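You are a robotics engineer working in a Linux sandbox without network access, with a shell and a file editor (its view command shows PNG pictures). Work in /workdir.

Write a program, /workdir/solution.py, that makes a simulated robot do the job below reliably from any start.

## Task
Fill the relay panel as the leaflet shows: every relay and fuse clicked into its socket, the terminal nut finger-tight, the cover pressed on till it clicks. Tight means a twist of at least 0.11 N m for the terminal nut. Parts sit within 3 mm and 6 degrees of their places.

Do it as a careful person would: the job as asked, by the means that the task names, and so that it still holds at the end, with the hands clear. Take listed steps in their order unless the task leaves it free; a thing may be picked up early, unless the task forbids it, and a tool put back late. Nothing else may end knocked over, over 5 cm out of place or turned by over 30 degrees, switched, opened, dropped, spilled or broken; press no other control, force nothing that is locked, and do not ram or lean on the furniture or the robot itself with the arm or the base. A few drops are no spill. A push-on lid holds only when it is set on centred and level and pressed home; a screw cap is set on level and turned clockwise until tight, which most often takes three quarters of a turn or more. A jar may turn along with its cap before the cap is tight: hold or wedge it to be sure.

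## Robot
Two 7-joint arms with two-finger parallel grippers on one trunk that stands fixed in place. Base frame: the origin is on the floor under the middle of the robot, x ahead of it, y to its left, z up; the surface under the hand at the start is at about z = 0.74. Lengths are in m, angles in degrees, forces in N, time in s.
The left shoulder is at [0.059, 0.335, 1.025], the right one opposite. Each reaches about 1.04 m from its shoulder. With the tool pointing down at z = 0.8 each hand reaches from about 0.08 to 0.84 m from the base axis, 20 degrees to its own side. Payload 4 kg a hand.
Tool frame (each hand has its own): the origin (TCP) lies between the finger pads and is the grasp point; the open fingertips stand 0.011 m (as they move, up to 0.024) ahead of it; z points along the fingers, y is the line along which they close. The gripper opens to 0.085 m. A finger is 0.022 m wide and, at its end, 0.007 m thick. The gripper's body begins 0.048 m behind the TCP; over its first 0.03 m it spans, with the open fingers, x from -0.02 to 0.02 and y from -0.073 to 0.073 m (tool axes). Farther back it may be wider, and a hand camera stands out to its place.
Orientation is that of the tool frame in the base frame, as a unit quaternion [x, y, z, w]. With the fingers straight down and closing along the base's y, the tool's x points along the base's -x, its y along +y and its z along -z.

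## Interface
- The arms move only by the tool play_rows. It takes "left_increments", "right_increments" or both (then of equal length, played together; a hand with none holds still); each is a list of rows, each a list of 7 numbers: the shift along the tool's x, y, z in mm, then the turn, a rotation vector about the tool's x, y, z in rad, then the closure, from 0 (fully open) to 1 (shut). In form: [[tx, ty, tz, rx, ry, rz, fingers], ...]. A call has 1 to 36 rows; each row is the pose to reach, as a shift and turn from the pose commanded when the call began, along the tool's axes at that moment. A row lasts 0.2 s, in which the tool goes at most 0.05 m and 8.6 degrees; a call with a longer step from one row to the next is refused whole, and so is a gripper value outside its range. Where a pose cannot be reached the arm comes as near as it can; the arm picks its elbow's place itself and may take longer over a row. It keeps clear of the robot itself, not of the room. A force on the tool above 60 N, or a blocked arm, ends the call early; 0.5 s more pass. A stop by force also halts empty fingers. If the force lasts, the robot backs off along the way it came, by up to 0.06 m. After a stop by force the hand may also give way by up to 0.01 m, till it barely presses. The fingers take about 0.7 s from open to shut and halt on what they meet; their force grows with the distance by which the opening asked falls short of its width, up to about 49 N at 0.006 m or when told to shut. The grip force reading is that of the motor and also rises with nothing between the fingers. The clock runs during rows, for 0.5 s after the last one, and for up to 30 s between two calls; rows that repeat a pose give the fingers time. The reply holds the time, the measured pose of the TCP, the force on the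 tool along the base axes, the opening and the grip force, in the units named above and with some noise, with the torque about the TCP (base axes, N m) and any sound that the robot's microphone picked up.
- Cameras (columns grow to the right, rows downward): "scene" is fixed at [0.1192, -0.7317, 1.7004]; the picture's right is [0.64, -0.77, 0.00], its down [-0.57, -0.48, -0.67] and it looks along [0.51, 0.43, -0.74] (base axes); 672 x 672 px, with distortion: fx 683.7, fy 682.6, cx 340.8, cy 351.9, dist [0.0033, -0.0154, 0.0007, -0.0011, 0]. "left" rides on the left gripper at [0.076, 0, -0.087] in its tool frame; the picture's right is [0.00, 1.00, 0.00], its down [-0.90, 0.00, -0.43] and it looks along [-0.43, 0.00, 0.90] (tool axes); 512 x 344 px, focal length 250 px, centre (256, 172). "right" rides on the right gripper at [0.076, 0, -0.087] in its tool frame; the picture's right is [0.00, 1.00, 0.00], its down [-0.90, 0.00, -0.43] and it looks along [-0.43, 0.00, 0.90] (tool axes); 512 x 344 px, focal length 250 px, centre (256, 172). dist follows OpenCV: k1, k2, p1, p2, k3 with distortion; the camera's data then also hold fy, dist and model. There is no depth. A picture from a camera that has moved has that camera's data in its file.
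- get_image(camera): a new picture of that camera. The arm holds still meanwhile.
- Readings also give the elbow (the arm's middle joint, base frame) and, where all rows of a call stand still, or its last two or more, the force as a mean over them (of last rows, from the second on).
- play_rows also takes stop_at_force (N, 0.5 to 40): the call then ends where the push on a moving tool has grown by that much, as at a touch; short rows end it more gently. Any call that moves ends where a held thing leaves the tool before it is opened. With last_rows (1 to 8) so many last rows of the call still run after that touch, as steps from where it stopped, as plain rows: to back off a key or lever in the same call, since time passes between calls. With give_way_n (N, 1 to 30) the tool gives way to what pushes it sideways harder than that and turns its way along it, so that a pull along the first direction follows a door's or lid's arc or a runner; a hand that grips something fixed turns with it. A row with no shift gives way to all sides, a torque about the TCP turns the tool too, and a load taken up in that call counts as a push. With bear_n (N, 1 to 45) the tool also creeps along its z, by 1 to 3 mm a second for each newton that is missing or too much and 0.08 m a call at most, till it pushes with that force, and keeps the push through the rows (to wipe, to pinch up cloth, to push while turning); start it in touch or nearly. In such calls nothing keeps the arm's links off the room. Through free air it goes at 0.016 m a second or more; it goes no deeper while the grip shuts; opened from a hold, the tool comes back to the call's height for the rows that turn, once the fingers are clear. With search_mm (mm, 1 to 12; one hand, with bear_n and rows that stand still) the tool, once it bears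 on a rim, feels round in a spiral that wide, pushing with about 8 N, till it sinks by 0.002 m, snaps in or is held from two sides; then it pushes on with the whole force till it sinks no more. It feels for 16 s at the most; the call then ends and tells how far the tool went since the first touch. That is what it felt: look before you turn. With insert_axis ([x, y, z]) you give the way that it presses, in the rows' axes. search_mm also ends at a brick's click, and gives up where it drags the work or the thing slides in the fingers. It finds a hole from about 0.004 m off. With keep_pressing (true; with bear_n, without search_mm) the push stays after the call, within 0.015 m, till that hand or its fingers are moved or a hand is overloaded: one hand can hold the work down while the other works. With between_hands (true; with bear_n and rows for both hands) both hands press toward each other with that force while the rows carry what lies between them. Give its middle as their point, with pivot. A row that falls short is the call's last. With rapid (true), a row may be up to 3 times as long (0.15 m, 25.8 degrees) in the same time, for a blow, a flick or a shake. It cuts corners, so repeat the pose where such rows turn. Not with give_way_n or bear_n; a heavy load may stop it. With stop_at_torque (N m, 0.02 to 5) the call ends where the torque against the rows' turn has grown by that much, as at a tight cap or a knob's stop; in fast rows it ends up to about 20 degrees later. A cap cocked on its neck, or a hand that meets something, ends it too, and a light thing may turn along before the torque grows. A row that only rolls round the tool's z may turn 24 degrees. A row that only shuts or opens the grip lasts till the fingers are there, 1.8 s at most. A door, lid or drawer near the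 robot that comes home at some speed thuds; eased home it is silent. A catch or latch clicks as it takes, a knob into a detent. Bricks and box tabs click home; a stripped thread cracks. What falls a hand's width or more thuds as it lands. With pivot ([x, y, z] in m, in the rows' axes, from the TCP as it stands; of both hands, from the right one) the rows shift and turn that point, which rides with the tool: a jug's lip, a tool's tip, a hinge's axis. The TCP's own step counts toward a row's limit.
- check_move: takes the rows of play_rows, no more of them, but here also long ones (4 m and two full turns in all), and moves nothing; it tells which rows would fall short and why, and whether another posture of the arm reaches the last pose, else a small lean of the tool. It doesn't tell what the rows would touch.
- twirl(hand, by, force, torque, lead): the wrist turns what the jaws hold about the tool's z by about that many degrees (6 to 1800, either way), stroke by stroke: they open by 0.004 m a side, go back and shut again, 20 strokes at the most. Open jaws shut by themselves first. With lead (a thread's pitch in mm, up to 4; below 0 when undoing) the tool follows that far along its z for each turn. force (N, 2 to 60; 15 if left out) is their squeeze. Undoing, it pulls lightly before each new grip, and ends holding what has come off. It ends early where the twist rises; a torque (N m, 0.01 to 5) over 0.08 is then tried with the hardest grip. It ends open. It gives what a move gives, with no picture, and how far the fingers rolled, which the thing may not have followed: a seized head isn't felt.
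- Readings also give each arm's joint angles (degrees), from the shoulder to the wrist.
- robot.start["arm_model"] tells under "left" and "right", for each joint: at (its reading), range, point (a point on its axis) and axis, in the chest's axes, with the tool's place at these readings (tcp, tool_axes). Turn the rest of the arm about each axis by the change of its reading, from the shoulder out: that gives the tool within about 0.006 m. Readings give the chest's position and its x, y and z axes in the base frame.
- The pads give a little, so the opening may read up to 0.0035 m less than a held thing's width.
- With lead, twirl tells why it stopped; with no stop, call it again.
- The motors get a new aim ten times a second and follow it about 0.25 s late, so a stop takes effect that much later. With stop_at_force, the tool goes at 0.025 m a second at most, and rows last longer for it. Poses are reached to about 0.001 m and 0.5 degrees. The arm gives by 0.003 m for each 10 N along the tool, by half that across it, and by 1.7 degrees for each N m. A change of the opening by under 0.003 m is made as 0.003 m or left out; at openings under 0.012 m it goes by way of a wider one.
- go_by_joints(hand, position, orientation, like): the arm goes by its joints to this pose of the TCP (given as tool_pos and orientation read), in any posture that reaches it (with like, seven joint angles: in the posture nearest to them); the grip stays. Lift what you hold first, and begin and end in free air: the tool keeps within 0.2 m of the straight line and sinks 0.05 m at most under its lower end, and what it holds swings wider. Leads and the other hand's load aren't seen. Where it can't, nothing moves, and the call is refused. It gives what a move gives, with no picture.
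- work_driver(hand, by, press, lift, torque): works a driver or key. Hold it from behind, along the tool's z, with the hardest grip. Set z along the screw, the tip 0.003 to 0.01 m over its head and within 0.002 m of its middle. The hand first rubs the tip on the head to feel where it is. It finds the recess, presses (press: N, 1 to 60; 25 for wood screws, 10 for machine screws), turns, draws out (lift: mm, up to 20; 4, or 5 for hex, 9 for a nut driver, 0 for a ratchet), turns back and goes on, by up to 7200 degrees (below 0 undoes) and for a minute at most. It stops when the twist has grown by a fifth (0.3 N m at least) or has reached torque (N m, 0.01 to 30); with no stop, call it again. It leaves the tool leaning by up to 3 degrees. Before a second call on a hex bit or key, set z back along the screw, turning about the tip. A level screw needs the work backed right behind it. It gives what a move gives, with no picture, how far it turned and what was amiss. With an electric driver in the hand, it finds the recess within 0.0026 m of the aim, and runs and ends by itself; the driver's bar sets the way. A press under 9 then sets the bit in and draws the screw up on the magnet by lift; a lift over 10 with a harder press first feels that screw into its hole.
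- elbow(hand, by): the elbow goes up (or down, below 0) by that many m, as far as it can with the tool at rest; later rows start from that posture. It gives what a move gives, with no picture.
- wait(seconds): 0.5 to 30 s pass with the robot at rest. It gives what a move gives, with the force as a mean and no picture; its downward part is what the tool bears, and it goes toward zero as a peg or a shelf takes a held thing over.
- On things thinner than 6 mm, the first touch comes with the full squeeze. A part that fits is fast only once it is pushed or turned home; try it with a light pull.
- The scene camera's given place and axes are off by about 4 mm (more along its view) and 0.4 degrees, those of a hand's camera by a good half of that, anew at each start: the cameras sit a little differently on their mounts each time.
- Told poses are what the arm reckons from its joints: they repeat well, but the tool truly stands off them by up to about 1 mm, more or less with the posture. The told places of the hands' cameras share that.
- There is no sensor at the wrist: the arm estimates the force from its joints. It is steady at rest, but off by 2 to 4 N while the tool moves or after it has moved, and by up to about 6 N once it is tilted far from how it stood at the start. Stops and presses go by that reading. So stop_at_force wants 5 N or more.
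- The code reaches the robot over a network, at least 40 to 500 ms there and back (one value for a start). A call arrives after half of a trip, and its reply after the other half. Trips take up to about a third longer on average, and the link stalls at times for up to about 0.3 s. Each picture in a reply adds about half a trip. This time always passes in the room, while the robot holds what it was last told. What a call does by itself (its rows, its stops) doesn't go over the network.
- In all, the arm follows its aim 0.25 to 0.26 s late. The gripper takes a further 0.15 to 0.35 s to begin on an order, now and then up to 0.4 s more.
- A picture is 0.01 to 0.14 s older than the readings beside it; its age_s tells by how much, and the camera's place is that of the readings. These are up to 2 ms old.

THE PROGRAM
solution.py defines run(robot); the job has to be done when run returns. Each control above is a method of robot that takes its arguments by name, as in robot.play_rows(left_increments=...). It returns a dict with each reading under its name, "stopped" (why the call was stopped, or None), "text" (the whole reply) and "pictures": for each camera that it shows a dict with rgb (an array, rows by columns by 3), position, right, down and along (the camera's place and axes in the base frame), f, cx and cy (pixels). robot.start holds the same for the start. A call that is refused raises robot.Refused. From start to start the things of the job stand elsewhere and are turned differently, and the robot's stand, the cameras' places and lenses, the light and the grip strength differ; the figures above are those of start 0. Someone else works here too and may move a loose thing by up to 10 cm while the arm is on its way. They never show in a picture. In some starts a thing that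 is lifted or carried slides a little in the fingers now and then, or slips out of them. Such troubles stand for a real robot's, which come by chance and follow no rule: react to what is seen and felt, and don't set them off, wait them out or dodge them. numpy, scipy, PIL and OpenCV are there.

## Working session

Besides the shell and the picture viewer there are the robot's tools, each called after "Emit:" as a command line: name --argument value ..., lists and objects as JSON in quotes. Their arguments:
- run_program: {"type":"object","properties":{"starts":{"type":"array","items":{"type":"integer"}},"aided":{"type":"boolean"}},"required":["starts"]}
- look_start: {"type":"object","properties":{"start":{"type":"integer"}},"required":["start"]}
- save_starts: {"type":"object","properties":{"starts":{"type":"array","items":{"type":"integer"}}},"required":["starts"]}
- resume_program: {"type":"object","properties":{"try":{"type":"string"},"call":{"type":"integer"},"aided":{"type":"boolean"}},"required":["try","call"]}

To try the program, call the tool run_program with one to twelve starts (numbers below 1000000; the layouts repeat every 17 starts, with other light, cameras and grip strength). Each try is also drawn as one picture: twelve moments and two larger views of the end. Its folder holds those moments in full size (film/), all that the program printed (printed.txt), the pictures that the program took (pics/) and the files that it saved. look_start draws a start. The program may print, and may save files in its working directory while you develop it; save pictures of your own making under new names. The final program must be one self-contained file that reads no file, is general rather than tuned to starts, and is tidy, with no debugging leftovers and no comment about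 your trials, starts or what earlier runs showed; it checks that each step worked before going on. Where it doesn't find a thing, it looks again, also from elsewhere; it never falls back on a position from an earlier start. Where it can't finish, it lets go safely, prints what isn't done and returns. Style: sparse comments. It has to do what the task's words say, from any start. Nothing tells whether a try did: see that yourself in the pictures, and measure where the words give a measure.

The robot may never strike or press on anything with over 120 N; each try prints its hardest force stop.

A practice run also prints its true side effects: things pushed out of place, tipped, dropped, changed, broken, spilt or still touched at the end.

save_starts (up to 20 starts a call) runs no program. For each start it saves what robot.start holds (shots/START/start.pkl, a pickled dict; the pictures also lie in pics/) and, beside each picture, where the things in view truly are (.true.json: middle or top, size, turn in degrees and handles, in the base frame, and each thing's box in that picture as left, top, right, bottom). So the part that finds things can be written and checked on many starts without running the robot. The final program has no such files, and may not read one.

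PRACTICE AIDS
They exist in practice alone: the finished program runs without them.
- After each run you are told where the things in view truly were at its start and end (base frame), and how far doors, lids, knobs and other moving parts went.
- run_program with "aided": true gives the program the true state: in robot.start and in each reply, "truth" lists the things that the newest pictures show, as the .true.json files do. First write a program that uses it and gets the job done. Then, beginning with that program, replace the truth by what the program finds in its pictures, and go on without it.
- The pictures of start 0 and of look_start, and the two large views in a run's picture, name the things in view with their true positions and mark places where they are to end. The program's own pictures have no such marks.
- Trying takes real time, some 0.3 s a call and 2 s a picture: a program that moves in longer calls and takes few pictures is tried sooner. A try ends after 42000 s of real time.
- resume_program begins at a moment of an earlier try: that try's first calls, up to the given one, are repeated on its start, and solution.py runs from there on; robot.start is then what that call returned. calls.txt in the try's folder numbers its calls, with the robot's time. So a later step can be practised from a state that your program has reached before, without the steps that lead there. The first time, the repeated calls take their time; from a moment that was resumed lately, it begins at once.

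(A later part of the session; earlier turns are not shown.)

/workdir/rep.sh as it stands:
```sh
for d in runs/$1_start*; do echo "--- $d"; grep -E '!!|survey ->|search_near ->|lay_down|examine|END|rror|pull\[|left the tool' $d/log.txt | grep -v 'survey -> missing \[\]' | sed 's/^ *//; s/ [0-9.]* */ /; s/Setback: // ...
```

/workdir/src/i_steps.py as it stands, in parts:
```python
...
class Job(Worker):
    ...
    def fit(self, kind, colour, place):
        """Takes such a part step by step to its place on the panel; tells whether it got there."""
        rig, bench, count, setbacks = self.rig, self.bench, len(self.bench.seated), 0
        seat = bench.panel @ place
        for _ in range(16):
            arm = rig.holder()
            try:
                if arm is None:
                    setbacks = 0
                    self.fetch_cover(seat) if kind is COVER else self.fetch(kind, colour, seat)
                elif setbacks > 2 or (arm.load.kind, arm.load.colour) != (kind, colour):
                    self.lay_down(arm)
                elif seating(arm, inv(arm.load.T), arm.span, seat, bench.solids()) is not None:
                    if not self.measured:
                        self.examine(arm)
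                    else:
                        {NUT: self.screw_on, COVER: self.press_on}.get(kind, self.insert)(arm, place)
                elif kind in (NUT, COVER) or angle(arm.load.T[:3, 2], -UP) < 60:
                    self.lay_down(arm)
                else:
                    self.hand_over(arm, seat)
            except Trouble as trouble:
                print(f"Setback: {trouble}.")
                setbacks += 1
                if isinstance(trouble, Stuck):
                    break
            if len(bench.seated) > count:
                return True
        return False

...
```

Emit:
run_program --starts '[0,1,2,3,5,9,15,16,12,13,4,6]' --aided true

```text
start 0: the program ran to its end; ended at 2006 s after 941 calls; force stops 0; side effects: none; picture: runs/016_start0/film.png
truly, at the start (base frame, m): grey panel relay middle [0.786, 0.255, 0.754], turned -151.0 degrees; black panel relay middle [0.662, -0.042, 0.757], turned -90.0 degrees; purple panel relay middle [0.441, -0.132, 0.754], turned -14.0 degrees; black panel relay middle [0.735, -0.028, 0.754], turned 83.0 degrees; grey panel relay middle [0.496, -0.269, 0.754], turned 67.0 degrees; green thirty amp fuse middle [0.599, 0.232, 0.75], turned 144.0 degrees; blue sixty amp fuse middle [0.412, 0.003, 0.744], turned -109.0 degrees; yellow twenty amp fuse middle [0.337, 0.069, 0.744], turned 70.0 degrees; red fifty amp fuse middle [0.744, 0.116, 0.744], turned -66.0 degrees; orange forty amp fuse middle [0.6, 0.291, 0.744], turned -126.0 degrees; red fifty amp fuse middle [0.511, 0.034, 0.748], turned 38.0 degrees; yellow twenty amp fuse middle [0.742, 0.043, 0.744], turned -41.0 degrees; orange forty amp fuse middle [0.507, 0.256, 0.744], turned -105.0 degrees; green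 thirty amp fuse middle [0.46, -0.04, 0.744], turned -160.0 degrees; blue sixty amp fuse middle [0.442, 0.134, 0.744], turned 96.0 degrees; terminal nut middle [0.439, -0.379, 0.749], turned 174.0 degrees
truly, at the end (base frame, m): grey panel relay middle [0.666, -0.104, 0.79], turned 90.0 degrees; black panel relay middle [0.666, -0.241, 0.79], turned 90.0 degrees; purple panel relay middle [0.666, -0.196, 0.79], turned 90.0 degrees; black panel relay middle [0.666, -0.15, 0.79], turned 90.0 degrees; grey panel relay middle [0.666, -0.288, 0.79], turned 90.0 degrees; green thirty amp fuse middle [0.573, -0.104, 0.788], turned -90.0 degrees; blue sixty amp fuse middle [0.612, -0.288, 0.788], turned -90.0 degrees; yellow twenty amp fuse middle [0.612, -0.15, 0.788], turned 90.0 degrees; red fifty amp fuse middle [0.612, -0.104, 0.788], turned -90.0 degrees; orange forty amp fuse middle [0.612, -0.196, 0.788], turned 90.0 degrees; red fifty amp fuse middle [0.573, -0.242, 0.788], turned 90.0 degrees; yellow twenty amp fuse middle [0.573, -0.196, 0.788], turned 90.0 degrees; orange forty amp fuse middle [0.573, -0.288, 0.788], turned 90.0 degrees; green thirty amp fuse middle [0.612, -0.242, 0.788], turned -90.0 degrees; blue sixty amp fuse middle [0.573, -0.15, 0.788], turned 90.0 degrees; terminal nut middle [0.592, -0.322, 0.794], turned -180.0 degrees
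seated 17 clock 2006 real 1802 cpu 47

start 1: the program ran to its end; ended at 2138 s after 858 calls; force stops 0; side effects: none; picture: runs/016_start1/film.png
truly, at the start (base frame, m): grey panel relay middle [0.759, 0.406, 0.754], turned -154.0 degrees; black panel relay middle [0.676, 0.57, 0.754], turned -76.0 degrees; purple panel relay middle [0.747, 0.531, 0.754], turned 173.0 degrees; black panel relay middle [0.431, 0.477, 0.754], turned 156.0 degrees; grey panel relay middle [0.721, 0.063, 0.756], turned -97.0 degrees; green thirty amp fuse middle [0.423, 0.066, 0.744], turned 111.0 degrees; blue sixty amp fuse middle [0.578, 0.216, 0.749], turned -48.0 degrees; yellow twenty amp fuse middle [0.503, 0.301, 0.744], turned -66.0 degrees; red fifty amp fuse middle [0.415, 0.197, 0.744], turned -134.0 degrees; orange forty amp fuse middle [0.662, 0.504, 0.744], turned 116.0 degrees; red fifty amp fuse middle [0.383, 0.379, 0.744], turned 72.0 degrees; yellow twenty amp fuse middle [0.73, 0.204, 0.744], turned 104.0 degrees; orange forty amp fuse middle [0.397, 0.137, 0.744], turned 131.0 degrees; green thirty amp fuse middle [0.573, 0.268, 0.765], turned -31.0 degrees; blue sixty amp fuse middle [0.729, 0.15, 0.744], turned 39.0 degrees; terminal nut middle [0.462, -0.128, 0.749], turned -159.0 degrees
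truly, at the end (base frame, m): grey panel relay middle [0.666, -0.038, 0.79], turned 90.0 degrees; black panel relay middle [0.666, 0.009, 0.79], turned 90.0 degrees; purple panel relay middle [0.666, 0.054, 0.791], turned 90.0 degrees; black panel relay middle [0.666, 0.1, 0.79], turned 90.0 degrees; grey panel relay middle [0.666, 0.146, 0.79], turned -90.0 degrees; green thirty amp fuse middle [0.573, 0.146, 0.788], turned 90.0 degrees; blue sixty amp fuse middle [0.612, -0.038, 0.788], turned 90.0 degrees; yellow twenty amp fuse middle [0.612, 0.1, 0.788], turned 90.0 degrees; red fifty amp fuse middle [0.612, 0.146, 0.788], turned 90.0 degrees; orange forty amp fuse middle [0.612, 0.054, 0.788], turned -90.0 degrees; red fifty amp fuse middle [0.573, 0.008, 0.788], turned -90.0 degrees; yellow twenty amp fuse middle [0.573, 0.054, 0.788], turned 90.0 degrees; orange forty amp fuse middle [0.573, -0.038, 0.788], turned -90.0 degrees; green thirty amp fuse middle [0.612, 0.008, 0.788], turned -90.0 degrees; blue sixty amp fuse middle [0.573, 0.1, 0.788], turned 90.0 degrees; terminal nut middle [0.592, -0.072, 0.794], turned -134.0 degrees
seated 17 clock 2137 real 1902 cpu 43

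start 2: the program ran to its end; ended at 2845 s after 1489 calls; force stops 0; side effects: none; picture: runs/016_start2/film.png
truly, at the start (base frame, m): grey panel relay middle [0.375, 0.297, 0.754], turned -74.0 degrees; black panel relay middle [0.507, 0.121, 0.757], turned 178.0 degrees; purple panel relay middle [0.807, 0.237, 0.754], turned -14.0 degrees; black panel relay middle [0.389, 0.037, 0.754], turned 143.0 degrees; grey panel relay middle [0.476, 0.027, 0.754], turned -117.0 degrees; green thirty amp fuse middle [0.705, 0.242, 0.751], turned 38.0 degrees; blue sixty amp fuse middle [0.766, 0.175, 0.744], turned 119.0 degrees; yellow twenty amp fuse middle [0.438, 0.279, 0.744], turned -41.0 degrees; red fifty amp fuse middle [0.403, -0.123, 0.744], turned 36.0 degrees; orange forty amp fuse middle [0.472, -0.11, 0.744], turned 53.0 degrees; red fifty amp fuse middle [0.421, 0.373, 0.744], turned 97.0 degrees; yellow twenty amp fuse middle [0.605, 0.354, 0.744], turned 4.0 degrees; orange forty amp fuse middle [0.759, 0.084, 0.744], turned -120.0 degrees; green thirty amp fuse middle [0.37, 0.142, 0.744], turned 56.0 degrees; blue sixty amp fuse middle [0.763, -0.06, 0.744], turned 53.0 degrees; terminal nut middle [0.451, -0.423, 0.749], turned 17.0 degrees
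truly, at the end (base frame, m): grey panel relay middle [0.665, -0.187, 0.791], turned 90.0 degrees; black panel relay middle [0.666, -0.141, 0.79], turned 90.0 degrees; purple panel relay middle [0.666, -0.095, 0.791], turned 90.0 degrees; black panel relay middle [0.666, -0.05, 0.79], turned 90.0 degrees; grey panel relay middle [0.666, -0.004, 0.79], turned 90.0 degrees; green thirty amp fuse middle [0.573, -0.003, 0.788], turned -90.0 degrees; blue sixty amp fuse middle [0.612, -0.187, 0.788], turned 90.0 degrees; yellow twenty amp fuse middle [0.573, -0.096, 0.788], turned 90.0 degrees; red fifty amp fuse middle [0.573, -0.142, 0.788], turned 90.0 degrees; orange forty amp fuse middle [0.612, -0.096, 0.788], turned 90.0 degrees; red fifty amp fuse middle [0.612, -0.003, 0.788], turned 90.0 degrees; yellow twenty amp fuse middle [0.612, -0.049, 0.788], turned 90.0 degrees; orange forty amp fuse middle [0.573, -0.187, 0.788], turned 90.0 degrees; green thirty amp fuse middle [0.612, -0.141, 0.788], turned 90.0 degrees; blue sixty amp fuse middle [0.573, -0.05, 0.788], turned 90.0 degrees; terminal nut middle [0.592, -0.222, 0.794], turned 46.0 degrees
seated 16 clock 2844 real 2405 cpu 67

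start 3: the program ran to its end; ended at 2685 s after 1153 calls; force stops 0; side effects: none; picture: runs/016_start3/film.png
truly, at the start (base frame, m): grey panel relay middle [0.623, 0.182, 0.762], turned 178.0 degrees; black panel relay middle [0.623, 0.008, 0.758], turned -102.0 degrees; purple panel relay middle [0.747, -0.127, 0.754], turned -79.0 degrees; black panel relay middle [0.571, 0.006, 0.758], turned 84.0 degrees; grey panel relay middle [0.442, -0.05, 0.754], turned -119.0 degrees; green thirty amp fuse middle [0.513, 0.038, 0.749], turned -136.0 degrees; blue sixty amp fuse middle [0.772, 0.34, 0.744], turned -44.0 degrees; yellow twenty amp fuse middle [0.7, 0.055, 0.749], turned -113.0 degrees; red fifty amp fuse middle [0.55, 0.217, 0.763], turned 1.0 degrees; orange forty amp fuse middle [0.511, -0.091, 0.744], turned -79.0 degrees; red fifty amp fuse middle [0.38, 0.025, 0.744], turned 127.0 degrees; yellow twenty amp fuse middle [0.6, 0.382, 0.744], turned 87.0 degrees; orange forty amp fuse middle [0.414, 0.184, 0.744], turned -178.0 degrees; green thirty amp fuse middle [0.46, 0.089, 0.744], turned 71.0 degrees; blue sixty amp fuse middle [0.494, 0.188, 0.744], turned -132.0 degrees; terminal nut middle [0.468, -0.243, 0.749], turned 80.0 degrees
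truly, at the end (base frame, m): grey panel relay middle [0.666, -0.238, 0.79], turned 90.0 degrees; black panel relay middle [0.666, -0.1, 0.79], turned -90.0 degrees; purple panel relay middle [0.666, -0.146, 0.79], turned -90.0 degrees; black panel relay middle [0.666, -0.192, 0.79], turned 90.0 degrees; grey panel relay middle [0.666, -0.055, 0.791], turned 90.0 degrees; green thirty amp fuse middle [0.573, -0.054, 0.788], turned 90.0 degrees; blue sixty amp fuse middle [0.573, -0.1, 0.788], turned 90.0 degrees; yellow twenty amp fuse middle [0.573, -0.147, 0.788], turned 90.0 degrees; red fifty amp fuse middle [0.573, -0.192, 0.788], turned 90.0 degrees; orange forty amp fuse middle [0.573, -0.238, 0.788], turned 90.0 degrees; red fifty amp fuse middle [0.612, -0.054, 0.788], turned 90.0 degrees; yellow twenty amp fuse middle [0.612, -0.099, 0.788], turned -90.0 degrees; orange forty amp fuse middle [0.612, -0.146, 0.788], turned -90.0 degrees; green thirty amp fuse middle [0.612, -0.192, 0.788], turned 90.0 degrees; blue sixty amp fuse middle [0.612, -0.238, 0.788], turned 90.0 degrees; terminal nut middle [0.592, -0.272, 0.794], turned 90.0 degrees
seated 16 clock 2685 real 2258 cpu 73

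start 5: the program ran to its end; ended at 2265 s after 892 calls; force stops 0; side effects: none; picture: runs/016_start5/film.png
truly, at the start (base frame, m): grey panel relay middle [0.501, 0.177, 0.754], turned -164.0 degrees; black panel relay middle [0.506, 0.304, 0.754], turned 77.0 degrees; purple panel relay middle [0.371, 0.042, 0.754], turned 77.0 degrees; black panel relay middle [0.745, 0.132, 0.754], turned -88.0 degrees; grey panel relay middle [0.388, 0.327, 0.754], turned 145.0 degrees; green thirty amp fuse middle [0.451, 0.393, 0.744], turned 126.0 degrees; blue sixty amp fuse middle [0.417, 0.158, 0.744], turned 5.0 degrees; yellow twenty amp fuse middle [0.765, 0.19, 0.744], turned -84.0 degrees; red fifty amp fuse middle [0.35, 0.179, 0.744], turned -178.0 degrees; orange forty amp fuse middle [0.469, 0.069, 0.744], turned -173.0 degrees; red fifty amp fuse middle [0.588, 0.459, 0.744], turned 111.0 degrees; yellow twenty amp fuse middle [0.485, 0.469, 0.744], turned 69.0 degrees; orange forty amp fuse middle [0.752, 0.375, 0.744], turned 98.0 degrees; green thirty amp fuse middle [0.47, 0.13, 0.744], turned 91.0 degrees; blue sixty amp fuse middle [0.598, 0.17, 0.747], turned -5.0 degrees; terminal nut middle [0.456, -0.092, 0.749], turned -131.0 degrees
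truly, at the end (base frame, m): grey panel relay middle [0.666, 0.096, 0.79], turned -90.0 degrees; black panel relay middle [0.666, -0.042, 0.79], turned 90.0 degrees; purple panel relay middle [0.666, 0.005, 0.79], turned 90.0 degrees; black panel relay middle [0.666, 0.05, 0.79], turned -90.0 degrees; grey panel relay middle [0.666, -0.088, 0.79], turned 90.0 degrees; green thirty amp fuse middle [0.612, -0.041, 0.788], turned 90.0 degrees; blue sixty amp fuse middle [0.573, 0.05, 0.788], turned -90.0 degrees; yellow twenty amp fuse middle [0.612, 0.051, 0.788], turned -90.0 degrees; red fifty amp fuse middle [0.612, 0.097, 0.788], turned 90.0 degrees; orange forty amp fuse middle [0.612, 0.004, 0.788], turned 90.0 degrees; red fifty amp fuse middle [0.573, -0.041, 0.788], turned 90.0 degrees; yellow twenty amp fuse middle [0.573, 0.005, 0.788], turned -90.0 degrees; orange forty amp fuse middle [0.573, -0.087, 0.789], turned -90.0 degrees; green thirty amp fuse middle [0.573, 0.097, 0.788], turned -90.0 degrees; blue sixty amp fuse middle [0.612, -0.088, 0.788], turned 90.0 degrees; terminal nut middle [0.592, -0.122, 0.794], turned -90.0 degrees
seated 17 clock 2265 real 1965 cpu 44

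start 9: the program ran to its end; ended at 3708 s after 1831 calls; force stops 0; side effects: none; picture: runs/016_start9/film.png
truly, at the start (base frame, m): grey panel relay middle [0.403, 0.063, 0.754], turned 164.0 degrees; black panel relay middle [0.417, 0.248, 0.754], turned -170.0 degrees; purple panel relay middle [0.489, -0.106, 0.754], turned 172.0 degrees; black panel relay middle [0.44, 0.12, 0.754], turned 25.0 degrees; grey panel relay middle [0.514, 0.36, 0.754], turned 147.0 degrees; green thirty amp fuse middle [0.487, 0.162, 0.744], turned 83.0 degrees; blue sixty amp fuse middle [0.522, 0.009, 0.748], turned -97.0 degrees; yellow twenty amp fuse middle [0.404, 0.369, 0.744], turned 87.0 degrees; red fifty amp fuse middle [0.406, -0.132, 0.744], turned 136.0 degrees; orange forty amp fuse middle [0.455, 0.043, 0.744], turned 115.0 degrees; red fifty amp fuse middle [0.684, 0.232, 0.752], turned -166.0 degrees; yellow twenty amp fuse middle [0.623, 0.293, 0.757], turned -81.0 degrees; orange forty amp fuse middle [0.697, 0.141, 0.744], turned 36.0 degrees; green thirty amp fuse middle [0.743, 0.409, 0.748], turned -129.0 degrees; blue sixty amp fuse middle [0.579, 0.194, 0.749], turned 165.0 degrees; terminal nut middle [0.735, -0.214, 0.749], turned 137.0 degrees
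truly, at the end (base frame, m): grey panel relay middle [0.665, -0.137, 0.793], turned 90.0 degrees; black panel relay middle [0.666, 0.0, 0.79], turned 90.0 degrees; purple panel relay middle [0.666, -0.046, 0.79], turned 90.0 degrees; black panel relay middle [0.666, -0.092, 0.79], turned 90.0 degrees; grey panel relay middle [0.666, 0.046, 0.79], turned 90.0 degrees; green thirty amp fuse middle [0.612, -0.092, 0.788], turned 90.0 degrees; blue sixty amp fuse middle [0.612, -0.138, 0.788], turned 90.0 degrees; yellow twenty amp fuse middle [0.612, 0.0, 0.788], turned 90.0 degrees; red fifty amp fuse middle [0.612, 0.046, 0.788], turned 90.0 degrees; orange forty amp fuse middle [0.573, -0.139, 0.788], turned 90.0 degrees; red fifty amp fuse middle [0.573, -0.092, 0.788], turned 90.0 degrees; yellow twenty amp fuse middle [0.573, -0.046, 0.788], turned -90.0 degrees; orange forty amp fuse middle [0.612, -0.046, 0.788], turned 90.0 degrees; green thirty amp fuse middle [0.573, 0.046, 0.788], turned 90.0 degrees; blue sixty amp fuse middle [0.573, 0.0, 0.788], turned -90.0 degrees; terminal nut middle [0.592, -0.172, 0.794], turned 90.0 degrees
seated 16 clock 3707 real 2906 cpu 112

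start 15: the program ran to its end; ended at 3303 s after 1582 calls; force stops 0; side effects: none; picture: runs/016_start15/film.png
truly, at the start (base frame, m): grey panel relay middle [0.477, 0.394, 0.754], turned -23.0 degrees; black panel relay middle [0.695, 0.481, 0.754], turned -161.0 degrees; purple panel relay middle [0.498, 0.048, 0.754], turned 32.0 degrees; black panel relay middle [0.761, 0.248, 0.758], turned -18.0 degrees; grey panel relay middle [0.493, 0.3, 0.754], turned 174.0 degrees; green thirty amp fuse middle [0.556, 0.267, 0.747], turned 39.0 degrees; blue sixty amp fuse middle [0.437, 0.155, 0.744], turned 111.0 degrees; yellow twenty amp fuse middle [0.818, 0.413, 0.744], turned 57.0 degrees; red fifty amp fuse middle [0.672, 0.359, 0.752], turned -8.0 degrees; orange forty amp fuse middle [0.586, 0.36, 0.765], turned -112.0 degrees; red fifty amp fuse middle [0.562, -0.109, 0.744], turned -102.0 degrees; yellow twenty amp fuse middle [0.697, 0.156, 0.748], turned -67.0 degrees; orange forty amp fuse middle [0.748, 0.147, 0.752], turned 7.0 degrees; green thirty amp fuse middle [0.761, 0.171, 0.744], turned -21.0 degrees; blue sixty amp fuse middle [0.571, 0.176, 0.75], turned -43.0 degrees; terminal nut middle [0.718, -0.286, 0.749], turned -158.0 degrees
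truly, at the end (base frame, m): grey panel relay middle [0.716, -0.088, 0.79], turned 90.0 degrees; black panel relay middle [0.716, 0.05, 0.79], turned 90.0 degrees; purple panel relay middle [0.716, 0.004, 0.79], turned 90.0 degrees; black panel relay middle [0.716, -0.042, 0.791], turned -90.0 degrees; grey panel relay middle [0.716, 0.096, 0.79], turned 90.0 degrees; green thirty amp fuse middle [0.662, -0.041, 0.788], turned 90.0 degrees; blue sixty amp fuse middle [0.623, 0.05, 0.788], turned 90.0 degrees; yellow twenty amp fuse middle [0.662, 0.051, 0.788], turned -90.0 degrees; red fifty amp fuse middle [0.623, -0.041, 0.788], turned 90.0 degrees; orange forty amp fuse middle [0.662, 0.004, 0.788], turned 90.0 degrees; red fifty amp fuse middle [0.662, 0.096, 0.788], turned 90.0 degrees; yellow twenty amp fuse middle [0.623, 0.005, 0.788], turned -90.0 degrees; orange forty amp fuse middle [0.623, -0.088, 0.788], turned -90.0 degrees; green thirty amp fuse middle [0.623, 0.097, 0.788], turned 90.0 degrees; blue sixty amp fuse middle [0.662, -0.087, 0.788], turned 90.0 degrees; terminal nut middle [0.642, -0.122, 0.794], turned -179.0 degrees
seated 17 clock 3303 real 2749 cpu 131

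start 16: the program ran to its end; ended at 2946 s after 1383 calls; force stops 0; side effects: none; picture: runs/016_start16/film.png
truly, at the start (base frame, m): grey panel relay middle [0.531, 0.098, 0.754], turned -173.0 degrees; black panel relay middle [0.618, 0.185, 0.767], turned 14.0 degrees; purple panel relay middle [0.404, 0.076, 0.754], turned 104.0 degrees; black panel relay middle [0.442, -0.067, 0.754], turned 179.0 degrees; grey panel relay middle [0.452, -0.011, 0.754], turned -75.0 degrees; green thirty amp fuse middle [0.563, -0.017, 0.747], turned -30.0 degrees; blue sixty amp fuse middle [0.485, -0.119, 0.744], turned -43.0 degrees; yellow twenty amp fuse middle [0.773, 0.179, 0.744], turned 96.0 degrees; red fifty amp fuse middle [0.744, 0.261, 0.752], turned -88.0 degrees; orange forty amp fuse middle [0.484, 0.154, 0.744], turned -81.0 degrees; red fifty amp fuse middle [0.376, 0.152, 0.744], turned 134.0 degrees; yellow twenty amp fuse middle [0.658, 0.071, 0.748], turned 158.0 degrees; orange forty amp fuse middle [0.805, 0.091, 0.744], turned -123.0 degrees; green thirty amp fuse middle [0.657, 0.043, 0.751], turned -95.0 degrees; blue sixty amp fuse middle [0.401, 0.274, 0.744], turned 150.0 degrees; terminal nut middle [0.595, -0.29, 0.749], turned -49.0 degrees
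truly, at the end (base frame, m): grey panel relay middle [0.716, -0.004, 0.79], turned 90.0 degrees; black panel relay middle [0.716, -0.05, 0.791], turned -90.0 degrees; purple panel relay middle [0.716, -0.096, 0.79], turned 90.0 degrees; black panel relay middle [0.716, -0.142, 0.79], turned 90.0 degrees; grey panel relay middle [0.716, -0.188, 0.791], turned 90.0 degrees; green thirty amp fuse middle [0.662, -0.142, 0.788], turned 90.0 degrees; blue sixty amp fuse middle [0.662, -0.188, 0.788], turned 90.0 degrees; yellow twenty amp fuse middle [0.662, -0.05, 0.788], turned 90.0 degrees; red fifty amp fuse middle [0.623, -0.142, 0.788], turned -90.0 degrees; orange forty amp fuse middle [0.662, -0.096, 0.788], turned 90.0 degrees; red fifty amp fuse middle [0.662, -0.004, 0.788], turned -90.0 degrees; yellow twenty amp fuse middle [0.623, -0.096, 0.788], turned 90.0 degrees; orange forty amp fuse middle [0.623, -0.187, 0.788], turned 90.0 degrees; green thirty amp fuse middle [0.623, -0.004, 0.788], turned -90.0 degrees; blue sixty amp fuse middle [0.623, -0.05, 0.788], turned 90.0 degrees; terminal nut middle [0.642, -0.222, 0.794], turned -44.0 degrees
seated 17 clock 2946 real 2513 cpu 104

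start 12: the program ran to its end; ended at 5151 s after 1938 calls; force stops 0; side effects: none; picture: runs/016_start12/film.png
truly, at the start (base frame, m): grey panel relay middle [0.599, 0.298, 0.754], turned -2.0 degrees; black panel relay middle [0.616, 0.176, 0.762], turned 163.0 degrees; purple panel relay middle [0.734, 0.015, 0.754], turned -145.0 degrees; black panel relay middle [0.321, 0.053, 0.754], turned -141.0 degrees; grey panel relay middle [0.425, -0.12, 0.754], turned -115.0 degrees; green thirty amp fuse middle [0.448, -0.207, 0.744], turned 36.0 degrees; blue sixty amp fuse middle [0.352, -0.057, 0.744], turned 53.0 degrees; yellow twenty amp fuse middle [0.453, 0.015, 0.744], turned 129.0 degrees; red fifty amp fuse middle [0.418, -0.032, 0.744], turned -5.0 degrees; orange forty amp fuse middle [0.454, 0.102, 0.744], turned 23.0 degrees; red fifty amp fuse middle [0.497, -0.155, 0.744], turned -102.0 degrees; yellow twenty amp fuse middle [0.624, 0.021, 0.76], turned 4.0 degrees; orange forty amp fuse middle [0.755, -0.164, 0.744], turned -97.0 degrees; green thirty amp fuse middle [0.795, 0.146, 0.744], turned 169.0 degrees; blue sixty amp fuse middle [0.813, 0.231, 0.744], turned -26.0 degrees; terminal nut middle [0.493, -0.326, 0.749], turned -20.0 degrees
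truly, at the end (base frame, m): grey panel relay middle [0.666, -0.287, 0.79], turned -90.0 degrees; black panel relay middle [0.666, -0.241, 0.79], turned 90.0 degrees; purple panel relay middle [0.666, -0.195, 0.79], turned 90.0 degrees; black panel relay middle [0.666, -0.149, 0.79], turned 90.0 degrees; grey panel relay middle [0.666, -0.104, 0.791], turned 90.0 degrees; green thirty amp fuse middle [0.612, -0.241, 0.788], turned 90.0 degrees; blue sixty amp fuse middle [0.612, -0.287, 0.788], turned 90.0 degrees; yellow twenty amp fuse middle [0.612, -0.15, 0.788], turned 90.0 degrees; red fifty amp fuse middle [0.612, -0.103, 0.788], turned 90.0 degrees; orange forty amp fuse middle [0.612, -0.195, 0.788], turned 90.0 degrees; red fifty amp fuse middle [0.573, -0.241, 0.788], turned 90.0 degrees; yellow twenty amp fuse middle [0.617, -0.001, 0.752], turned 11.0 degrees; orange forty amp fuse middle [0.573, -0.287, 0.788], turned 90.0 degrees; green thirty amp fuse middle [0.573, -0.104, 0.788], turned 90.0 degrees; blue sixty amp fuse middle [0.573, -0.149, 0.788], turned 90.0 degrees; terminal nut middle [0.493, -0.326, 0.749], turned -20.0 degrees
seated 14 clock 5151 real 4117 cpu 567

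start 13: the program ran to its end; ended at 2376 s after 959 calls; force stops 0; side effects: none; picture: runs/016_start13/film.png
truly, at the start (base frame, m): grey panel relay middle [0.667, 0.274, 0.762], turned -127.0 degrees; black panel relay middle [0.499, -0.016, 0.754], turned 6.0 degrees; purple panel relay middle [0.67, 0.388, 0.754], turned -180.0 degrees; black panel relay middle [0.558, 0.109, 0.758], turned -173.0 degrees; grey panel relay middle [0.462, 0.037, 0.754], turned -101.0 degrees; green thirty amp fuse middle [0.521, -0.19, 0.744], turned -89.0 degrees; blue sixty amp fuse middle [0.538, 0.372, 0.744], turned 164.0 degrees; yellow twenty amp fuse middle [0.384, 0.117, 0.744], turned 84.0 degrees; red fifty amp fuse middle [0.87, 0.227, 0.744], turned 57.0 degrees; orange forty amp fuse middle [0.482, 0.134, 0.744], turned 127.0 degrees; red fifty amp fuse middle [0.763, 0.164, 0.744], turned 90.0 degrees; yellow twenty amp fuse middle [0.553, 0.05, 0.744], turned -129.0 degrees; orange forty amp fuse middle [0.774, 0.087, 0.744], turned -107.0 degrees; green thirty amp fuse middle [0.55, 0.254, 0.744], turned -42.0 degrees; blue sixty amp fuse middle [0.699, 0.22, 0.761], turned 0.0 degrees; terminal nut middle [0.44, -0.159, 0.749], turned 135.0 degrees
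truly, at the end (base frame, m): grey panel relay middle [0.716, -0.188, 0.79], turned 90.0 degrees; black panel relay middle [0.716, -0.05, 0.79], turned 90.0 degrees; purple panel relay middle [0.716, -0.096, 0.79], turned 90.0 degrees; black panel relay middle [0.716, -0.142, 0.791], turned 90.0 degrees; grey panel relay middle [0.716, -0.004, 0.79], turned 90.0 degrees; green thirty amp fuse middle [0.623, -0.004, 0.788], turned 90.0 degrees; blue sixty amp fuse middle [0.662, -0.187, 0.788], turned 90.0 degrees; yellow twenty amp fuse middle [0.623, -0.096, 0.788], turned 90.0 degrees; red fifty amp fuse middle [0.623, -0.142, 0.788], turned 90.0 degrees; orange forty amp fuse middle [0.623, -0.187, 0.789], turned 90.0 degrees; red fifty amp fuse middle [0.662, -0.004, 0.788], turned 90.0 degrees; yellow twenty amp fuse middle [0.662, -0.049, 0.788], turned 90.0 degrees; orange forty amp fuse middle [0.662, -0.096, 0.788], turned -90.0 degrees; green thirty amp fuse middle [0.662, -0.141, 0.788], turned 90.0 degrees; blue sixty amp fuse middle [0.623, -0.05, 0.788], turned 90.0 degrees; terminal nut middle [0.642, -0.222, 0.794], turned 135.0 degrees
seated 17 clock 2375 real 2103 cpu 46

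start 4: the program ran to its end; ended at 2754 s after 1109 calls; force stops 0; side effects: none; picture: runs/016_start4/film.png
truly, at the start (base frame, m): grey panel relay middle [0.737, -0.126, 0.754], turned -22.0 degrees; black panel relay middle [0.661, 0.242, 0.754], turned -162.0 degrees; purple panel relay middle [0.722, 0.152, 0.759], turned -26.0 degrees; black panel relay middle [0.678, 0.298, 0.754], turned -169.0 degrees; grey panel relay middle [0.444, 0.098, 0.754], turned 136.0 degrees; green thirty amp fuse middle [0.839, 0.119, 0.744], turned -74.0 degrees; blue sixty amp fuse middle [0.732, 0.009, 0.744], turned 117.0 degrees; yellow twenty amp fuse middle [0.731, -0.065, 0.744], turned 119.0 degrees; red fifty amp fuse middle [0.506, -0.152, 0.744], turned 99.0 degrees; orange forty amp fuse middle [0.343, -0.08, 0.744], turned -98.0 degrees; red fifty amp fuse middle [0.727, -0.218, 0.744], turned 177.0 degrees; yellow twenty amp fuse middle [0.397, 0.262, 0.744], turned 46.0 degrees; orange forty amp fuse middle [0.499, -0.058, 0.744], turned 41.0 degrees; green thirty amp fuse middle [0.473, 0.018, 0.744], turned 134.0 degrees; blue sixty amp fuse middle [0.875, 0.057, 0.744], turned -40.0 degrees; terminal nut middle [0.462, -0.164, 0.749], turned 46.0 degrees
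truly, at the end (base frame, m): grey panel relay middle [0.666, -0.287, 0.79], turned 90.0 degrees; black panel relay middle [0.666, -0.15, 0.79], turned 90.0 degrees; purple panel relay middle [0.666, -0.195, 0.79], turned -90.0 degrees; black panel relay middle [0.666, -0.241, 0.79], turned 90.0 degrees; grey panel relay middle [0.666, -0.103, 0.79], turned 90.0 degrees; green thirty amp fuse middle [0.573, -0.103, 0.788], turned 90.0 degrees; blue sixty amp fuse middle [0.612, -0.288, 0.788], turned 90.0 degrees; yellow twenty amp fuse middle [0.573, -0.196, 0.788], turned 90.0 degrees; red fifty amp fuse middle [0.612, -0.104, 0.788], turned 90.0 degrees; orange forty amp fuse middle [0.612, -0.196, 0.788], turned 90.0 degrees; red fifty amp fuse middle [0.573, -0.241, 0.789], turned 90.0 degrees; yellow twenty amp fuse middle [0.612, -0.149, 0.788], turned 90.0 degrees; orange forty amp fuse middle [0.573, -0.288, 0.788], turned 90.0 degrees; green thirty amp fuse middle [0.612, -0.242, 0.788], turned 90.0 degrees; blue sixty amp fuse middle [0.573, -0.15, 0.788], turned 90.0 degrees; terminal nut middle [0.592, -0.322, 0.794], turned 45.0 degrees
seated 17 clock 2753 real 2300 cpu 73

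start 6: the program ran to its end; ended at 1036 s after 456 calls; force stops 0; side effects: none; picture: runs/016_start6/film.png
truly, at the start (base frame, m): grey panel relay middle [0.678, 0.334, 0.758], turned 89.0 degrees; black panel relay middle [0.627, 0.342, 0.754], turned -160.0 degrees; purple panel relay middle [0.473, 0.013, 0.754], turned 78.0 degrees; black panel relay middle [0.396, 0.167, 0.754], turned 122.0 degrees; grey panel relay middle [0.574, 0.061, 0.754], turned 85.0 degrees; green thirty amp fuse middle [0.826, 0.275, 0.744], turned -96.0 degrees; blue sixty amp fuse middle [0.705, 0.2, 0.749], turned -146.0 degrees; yellow twenty amp fuse middle [0.472, 0.185, 0.744], turned 49.0 degrees; red fifty amp fuse middle [0.761, 0.018, 0.744], turned -117.0 degrees; orange forty amp fuse middle [0.59, 0.356, 0.744], turned -113.0 degrees; red fifty amp fuse middle [0.753, -0.136, 0.744], turned 16.0 degrees; yellow twenty amp fuse middle [0.661, 0.409, 0.744], turned -28.0 degrees; orange forty amp fuse middle [0.645, 0.057, 0.744], turned -110.0 degrees; green thirty amp fuse middle [0.448, 0.238, 0.744], turned -87.0 degrees; blue sixty amp fuse middle [0.371, 0.026, 0.744], turned 67.0 degrees; terminal nut middle [0.512, -0.214, 0.749], turned 33.0 degrees
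truly, at the end (base frame, m): grey panel relay middle [0.666, -0.188, 0.79], turned 90.0 degrees; black panel relay middle [0.666, -0.142, 0.79], turned 90.0 degrees; purple panel relay middle [0.666, -0.096, 0.79], turned 90.0 degrees; black panel relay middle [0.595, -0.143, 0.795], turned 0.0 degrees; grey panel relay middle [0.666, -0.004, 0.79], turned -90.0 degrees; green thirty amp fuse middle [0.826, 0.275, 0.744], turned -96.0 degrees; blue sixty amp fuse middle [0.705, 0.2, 0.749], turned -146.0 degrees; yellow twenty amp fuse middle [0.472, 0.185, 0.744], turned 49.0 degrees; red fifty amp fuse middle [0.761, 0.018, 0.744], turned -117.0 degrees; orange forty amp fuse middle [0.59, 0.356, 0.744], turned -113.0 degrees; yellow twenty amp fuse middle [0.661, 0.409, 0.744], turned -28.0 degrees; orange forty amp fuse middle [0.645, 0.057, 0.744], turned -110.0 degrees; green thirty amp fuse middle [0.448, 0.238, 0.744], turned -87.0 degrees; blue sixty amp fuse middle [0.371, 0.026, 0.744], turned 67.0 degrees; terminal nut middle [0.512, -0.214, 0.749], turned 33.0 degrees; relay panel cover middle [0.578, -0.397, 0.778], turned 20.0 degrees
seated 4 clock 1036 real 905 cpu 58
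```

```bash
cd /workdir && for s in 6 12; do echo "--- $s"; grep -E '!!|survey ->|search_near ->|lay_down|examine|END|rror|pull\[|left the tool|TEST|cover=' runs/016_start$s/log.txt | grep -v 'survey -> missing \[\]' | sed 's/^ *//; s/ [0-9.]* */ /; s/Setback: //' | cut -c1-170 | uniq -f1 -c | sed 's/^ *1 //' | head -40; done
```

```text
--- 6
88 233.4  !! the grey relay did not click into its socket.
88 233.4  examine right
90 236.2  !! the right hand did not get there (stopped in row 2 (right hand): the arm was blocked; the commanded pose is now the measured one).
90 236.2  examine right
91 237.9  !! the right hand did not get there (stopped in row 2 (right hand): the arm was blocked; the commanded pose is now the measured one).
91 237.9  lay_down right
92 239.9  !! the right hand did not get there (stopped in row 3 (right hand): the arm was blocked; the commanded pose is now the measured one).
92 239.9  lay_down right
93 241.9  !! the right hand did not get there (stopped in row 3 (right hand): the arm was blocked; the commanded pose is now the measured one).
93 241.9  lay_down right
94 243.9  !! the right hand did not get there (stopped in row 3 (right hand): the arm was blocked; the commanded pose is now the measured one).
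94 243.9  lay_down right
95 245.9  !! the right hand did not get there (stopped in row 3 (right hand): the arm was blocked; the commanded pose is now the measured one).
95 245.9  lay_down right
96 247.9  !! the right hand did not get there (stopped in row 3 (right hand): the arm was blocked; the commanded pose is now the measured one).
96 247.9  lay_down right
97 250.0  !! the right hand did not get there (stopped in row 3 (right hand): the arm was blocked; the commanded pose is now the measured one).
97 250.0  lay_down right
98 252.0  !! the right hand did not get there (stopped in row 3 (right hand): the arm was blocked; the commanded pose is now the measured one).
98 252.0  lay_down right
99 254.0  !! the right hand did not get there (stopped in row 3 (right hand): the arm was blocked; the commanded pose is now the measured one).
99 254.0  lay_down right
100 256.0  !! the right hand did not get there (stopped in row 3 (right hand): the arm was blocked; the commanded pose is now the measured one).
100 256.0  lay_down right
101 258.1  !! the right hand did not get there (stopped in row 3 (right hand): the arm was blocked; the commanded pose is now the measured one).
101 258.1  lay_down right
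102 260.0  !! the right hand did not get there (stopped in row 3 (right hand): the arm was blocked; the commanded pose is now the measured one).
102 260.0  lay_down right
103 261.9  !! the right hand did not get there (stopped in row 2 (right hand): the arm was blocked; the commanded pose is now the measured one).
103 261.9  lay_down right
104 263.7  !! the right hand did not get there (stopped in row 2 (right hand): the arm was blocked; the commanded pose is now the measured one).
104 263.7  lay_down right
105 265.5  !! the right hand did not get there (stopped in row 2 (right hand): the arm was blocked; the commanded pose is now the measured one).
105 265.5  lay_down right
106 267.3  !! the right hand did not get there (stopped in row 2 (right hand): the arm was blocked; the commanded pose is now the measured one).
106 267.3  lay_down right
107 269.1  !! the right hand did not get there (stopped in row 2 (right hand): the arm was blocked; the commanded pose is now the measured one).
107 269.1  lay_down right
108 270.9  !! the right hand did not get there (stopped in row 2 (right hand): the arm was blocked; the commanded pose is now the measured one).
108 270.9  lay_down right
--- 12
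60 148.8     . go_by_joints stopped (left hand): the held thing left the tool; the commanded pose is now the measured one
60 148.8  !! the grey relay slipped out of the left hand.
69 160.6  search_near -> missing []
322 712.4  plan -> yellow fuse at [0.623 0.022 0.761] q0.59 tilt93 err [-0.6  1.1  0.8] t90 left high c9.5 w0 o0 lean0 pull[ -1. -35.   0.]
342 759.0  !! the fingers did not get the yellow fuse (opening 0 mm).
342 759.0  plan -> yellow fuse at [0.623 0.022 0.761] q0.59 tilt93 err [-0.6  1.1  0.8] t90 left high c9.5 w0 o0 lean0 pull[ -1. -35.   0.]
422 954.6  plan -> green fuse at [0.794 0.147 0.744] q0.55 tilt86 err [-0.6  1.   0. ] t87 left top c9.5 w0 o0 lean10 pull[-65. 113.   0.]
509 plan -> green fuse at [0.794 0.147 0.744] q0.55 tilt86 err [-0.6  1.   0. ] t87 left top c9.5 w0 o0 lean10 pull[-65. 113.   0.]
517 plan -> green fuse at [0.794 0.147 0.744] q0.68 tilt89 err [-0.9  0.5 -0.1] t87 left top c9.5 w0 o0 lean10 pull[-45.   0.   0.]
529 !! the left hand did not get there (out of reach).
529 plan -> green fuse at [0.792 0.144 0.744] q0.70 tilt84 err [-1.5  0.7  0.1] t87 left high c9.5 w0 o0 lean20 pull[-45.   0.   0.]
535 plan -> green fuse at [0.792 0.144 0.744] q0.68 tilt90 err [-2.3  0.6  0.2] t87 left low c9.5 w0 o0 lean20 pull[-45.   0.   0.]
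550 search_near -> missing []
605 lay_down left
651 plan -> yellow fuse at [0.623 0.022 0.761] q0.59 tilt93 err [-0.6  1.1  0.8] t90 left high c9.5 w0 o0 lean0 pull[ -1. -35.   0.]
659 plan -> yellow fuse at [0.623 0.022 0.76 ] q0.65 tilt91 err [-0.7  0.6  0.2] t90 left high c9.5 w0 o0 lean0 pull[ -1. -35.   0.]
713 plan -> yellow fuse at [0.621 0.013 0.759] q0.57 tilt91 err [-0.6  0.2  0.4] t87 left high c9.5 w0 o0 lean0 pull[ 1. 25.  0.]
720 plan -> yellow fuse at [0.621 0.013 0.759] q0.64 tilt92 err [-0.8  0.1  0.3] t87 left high c9.5 w0 o0 lean0 pull[ 1. 25.  0.]
773 plan -> yellow fuse at [0.619 0.015 0.759] q0.59 tilt89 err [-1.2  0.9  0.9] t87 left high c9.5 w0 o0 lean0 pull[ 12. -22.   0.]
780 plan -> yellow fuse at [0.619 0.014 0.758] q0.67 tilt85 err [-1.1  0.2  0.3] t87 left high c9.5 w0 o0 lean0 pull[ 12. -22.   0.]
833 plan -> yellow fuse at [0.619 0.014 0.759] q0.50 tilt96 err [-0.   1.3  1. ] t87 left high c9.5 w0 o0 lean0 pull[13. 21.  0.]
840 plan -> yellow fuse at [0.619 0.014 0.759] q0.56 tilt90 err [-0.3  0.6  0.9] t87 left high c9.5 w0 o0 lean0 pull[13. 21.  0.]
893 plan -> yellow fuse at [0.619 0.014 0.759] q0.52 tilt87 err [0.2 1.2 0.7] t87 left top c9.5 w0 o0 lean0 pull[13. 21.  0.]
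900 plan -> yellow fuse at [0.619 0.014 0.759] q0.62 tilt88 err [-0.3  0.7  0.7] t87 left top c9.5 w0 o0 lean0 pull[13. 21.  0.]
955 plan -> yellow fuse at [0.62  0.014 0.759] q0.55 tilt92 err [-0.4  0.8  0.8] t87 left top c9.5 w0 o0 lean0 pull[ 12. -22.   0.]
962 plan -> yellow fuse at [0.62  0.013 0.759] q0.63 tilt89 err [-0.5  0.3  0.5] t87 left low c9.5 w0 o0 lean0 pull[ 12. -22.   0.]
1022 plan -> yellow fuse at [0.629 0.001 0.76 ] q0.68 tilt82 err [-1.   0.1  0.1] t87 left high c9.5 w0 o0 lean0 pull[-12.  22.   0.]
1083 plan -> yellow fuse at [0.629 0.001 0.76 ] q0.69 tilt83 err [-1.1  0.1 -0.2] t87 left top c9.5 w0 o0 lean0 pull[-12.  22.   0.]
1095 !! the fingertips did not meet the yellow fuse.
1102 plan -> yellow fuse at [ 0.625 -0.     0.759] q0.65 tilt90 err [-1.8 -0.4  0.3] t90 left high c9.5 w0 o0 lean0 pull[ 1. 35.  0.]
1167 . play_rows stopped in row 1 (left hand): the held thing left the tool; the commanded pose is now the measured one
1175 !! the fingers did not get the yellow fuse (opening 0 mm).
1175 plan -> yellow fuse at [0.628 0.003 0.76 ] q0.61 tilt93 err [-1.   0.1  0. ] t87 left top c9.5 w0 o0 lean0 pull[ 1. 35.  0.]
1182 plan -> yellow fuse at [0.629 0.004 0.761] q0.64 tilt87 err [-0.3  0.6  0.6] t87 left high c9.5 w0 o0 lean0 pull[ -1. -35.   0.]
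1235 plan -> yellow fuse at [0.625 0.001 0.76 ] q0.56 tilt87 err [-1.   1.3  0.8] t89 left top c9.5 w0 o0 lean0 pull[ 1. 35.  0.]
1242 plan -> yellow fuse at [0.625 0.001 0.76 ] q0.61 tilt90 err [-0.9  1.   1. ] t89 left top c9.5 w0 o0 lean0 pull[ -1. -35.   0.]
1253 !! the fingertips did not meet the yellow fuse.
1253 plan -> yellow fuse at [0.618 0.002 0.753] q0.67 tilt82 err [-0.6  0.2  1.2] t87 left low c9.5 w0 o0 lean0 pull[ 1. 25.  0.]
1259 plan -> yellow fuse at [0.618 0.002 0.752] q0.73 tilt92 err [-0.8  0.3  0.3] t87 left top c9.5 w0 o0 lean0 pull[ 1. 25.  0.]
1314 plan -> yellow fuse at [0.618 0.    0.752] q0.69 tilt90 err [0.  0.4 0.2] t87 left low c9.5 w0 o0 lean0 pull[ 1. 25.  0.]
```

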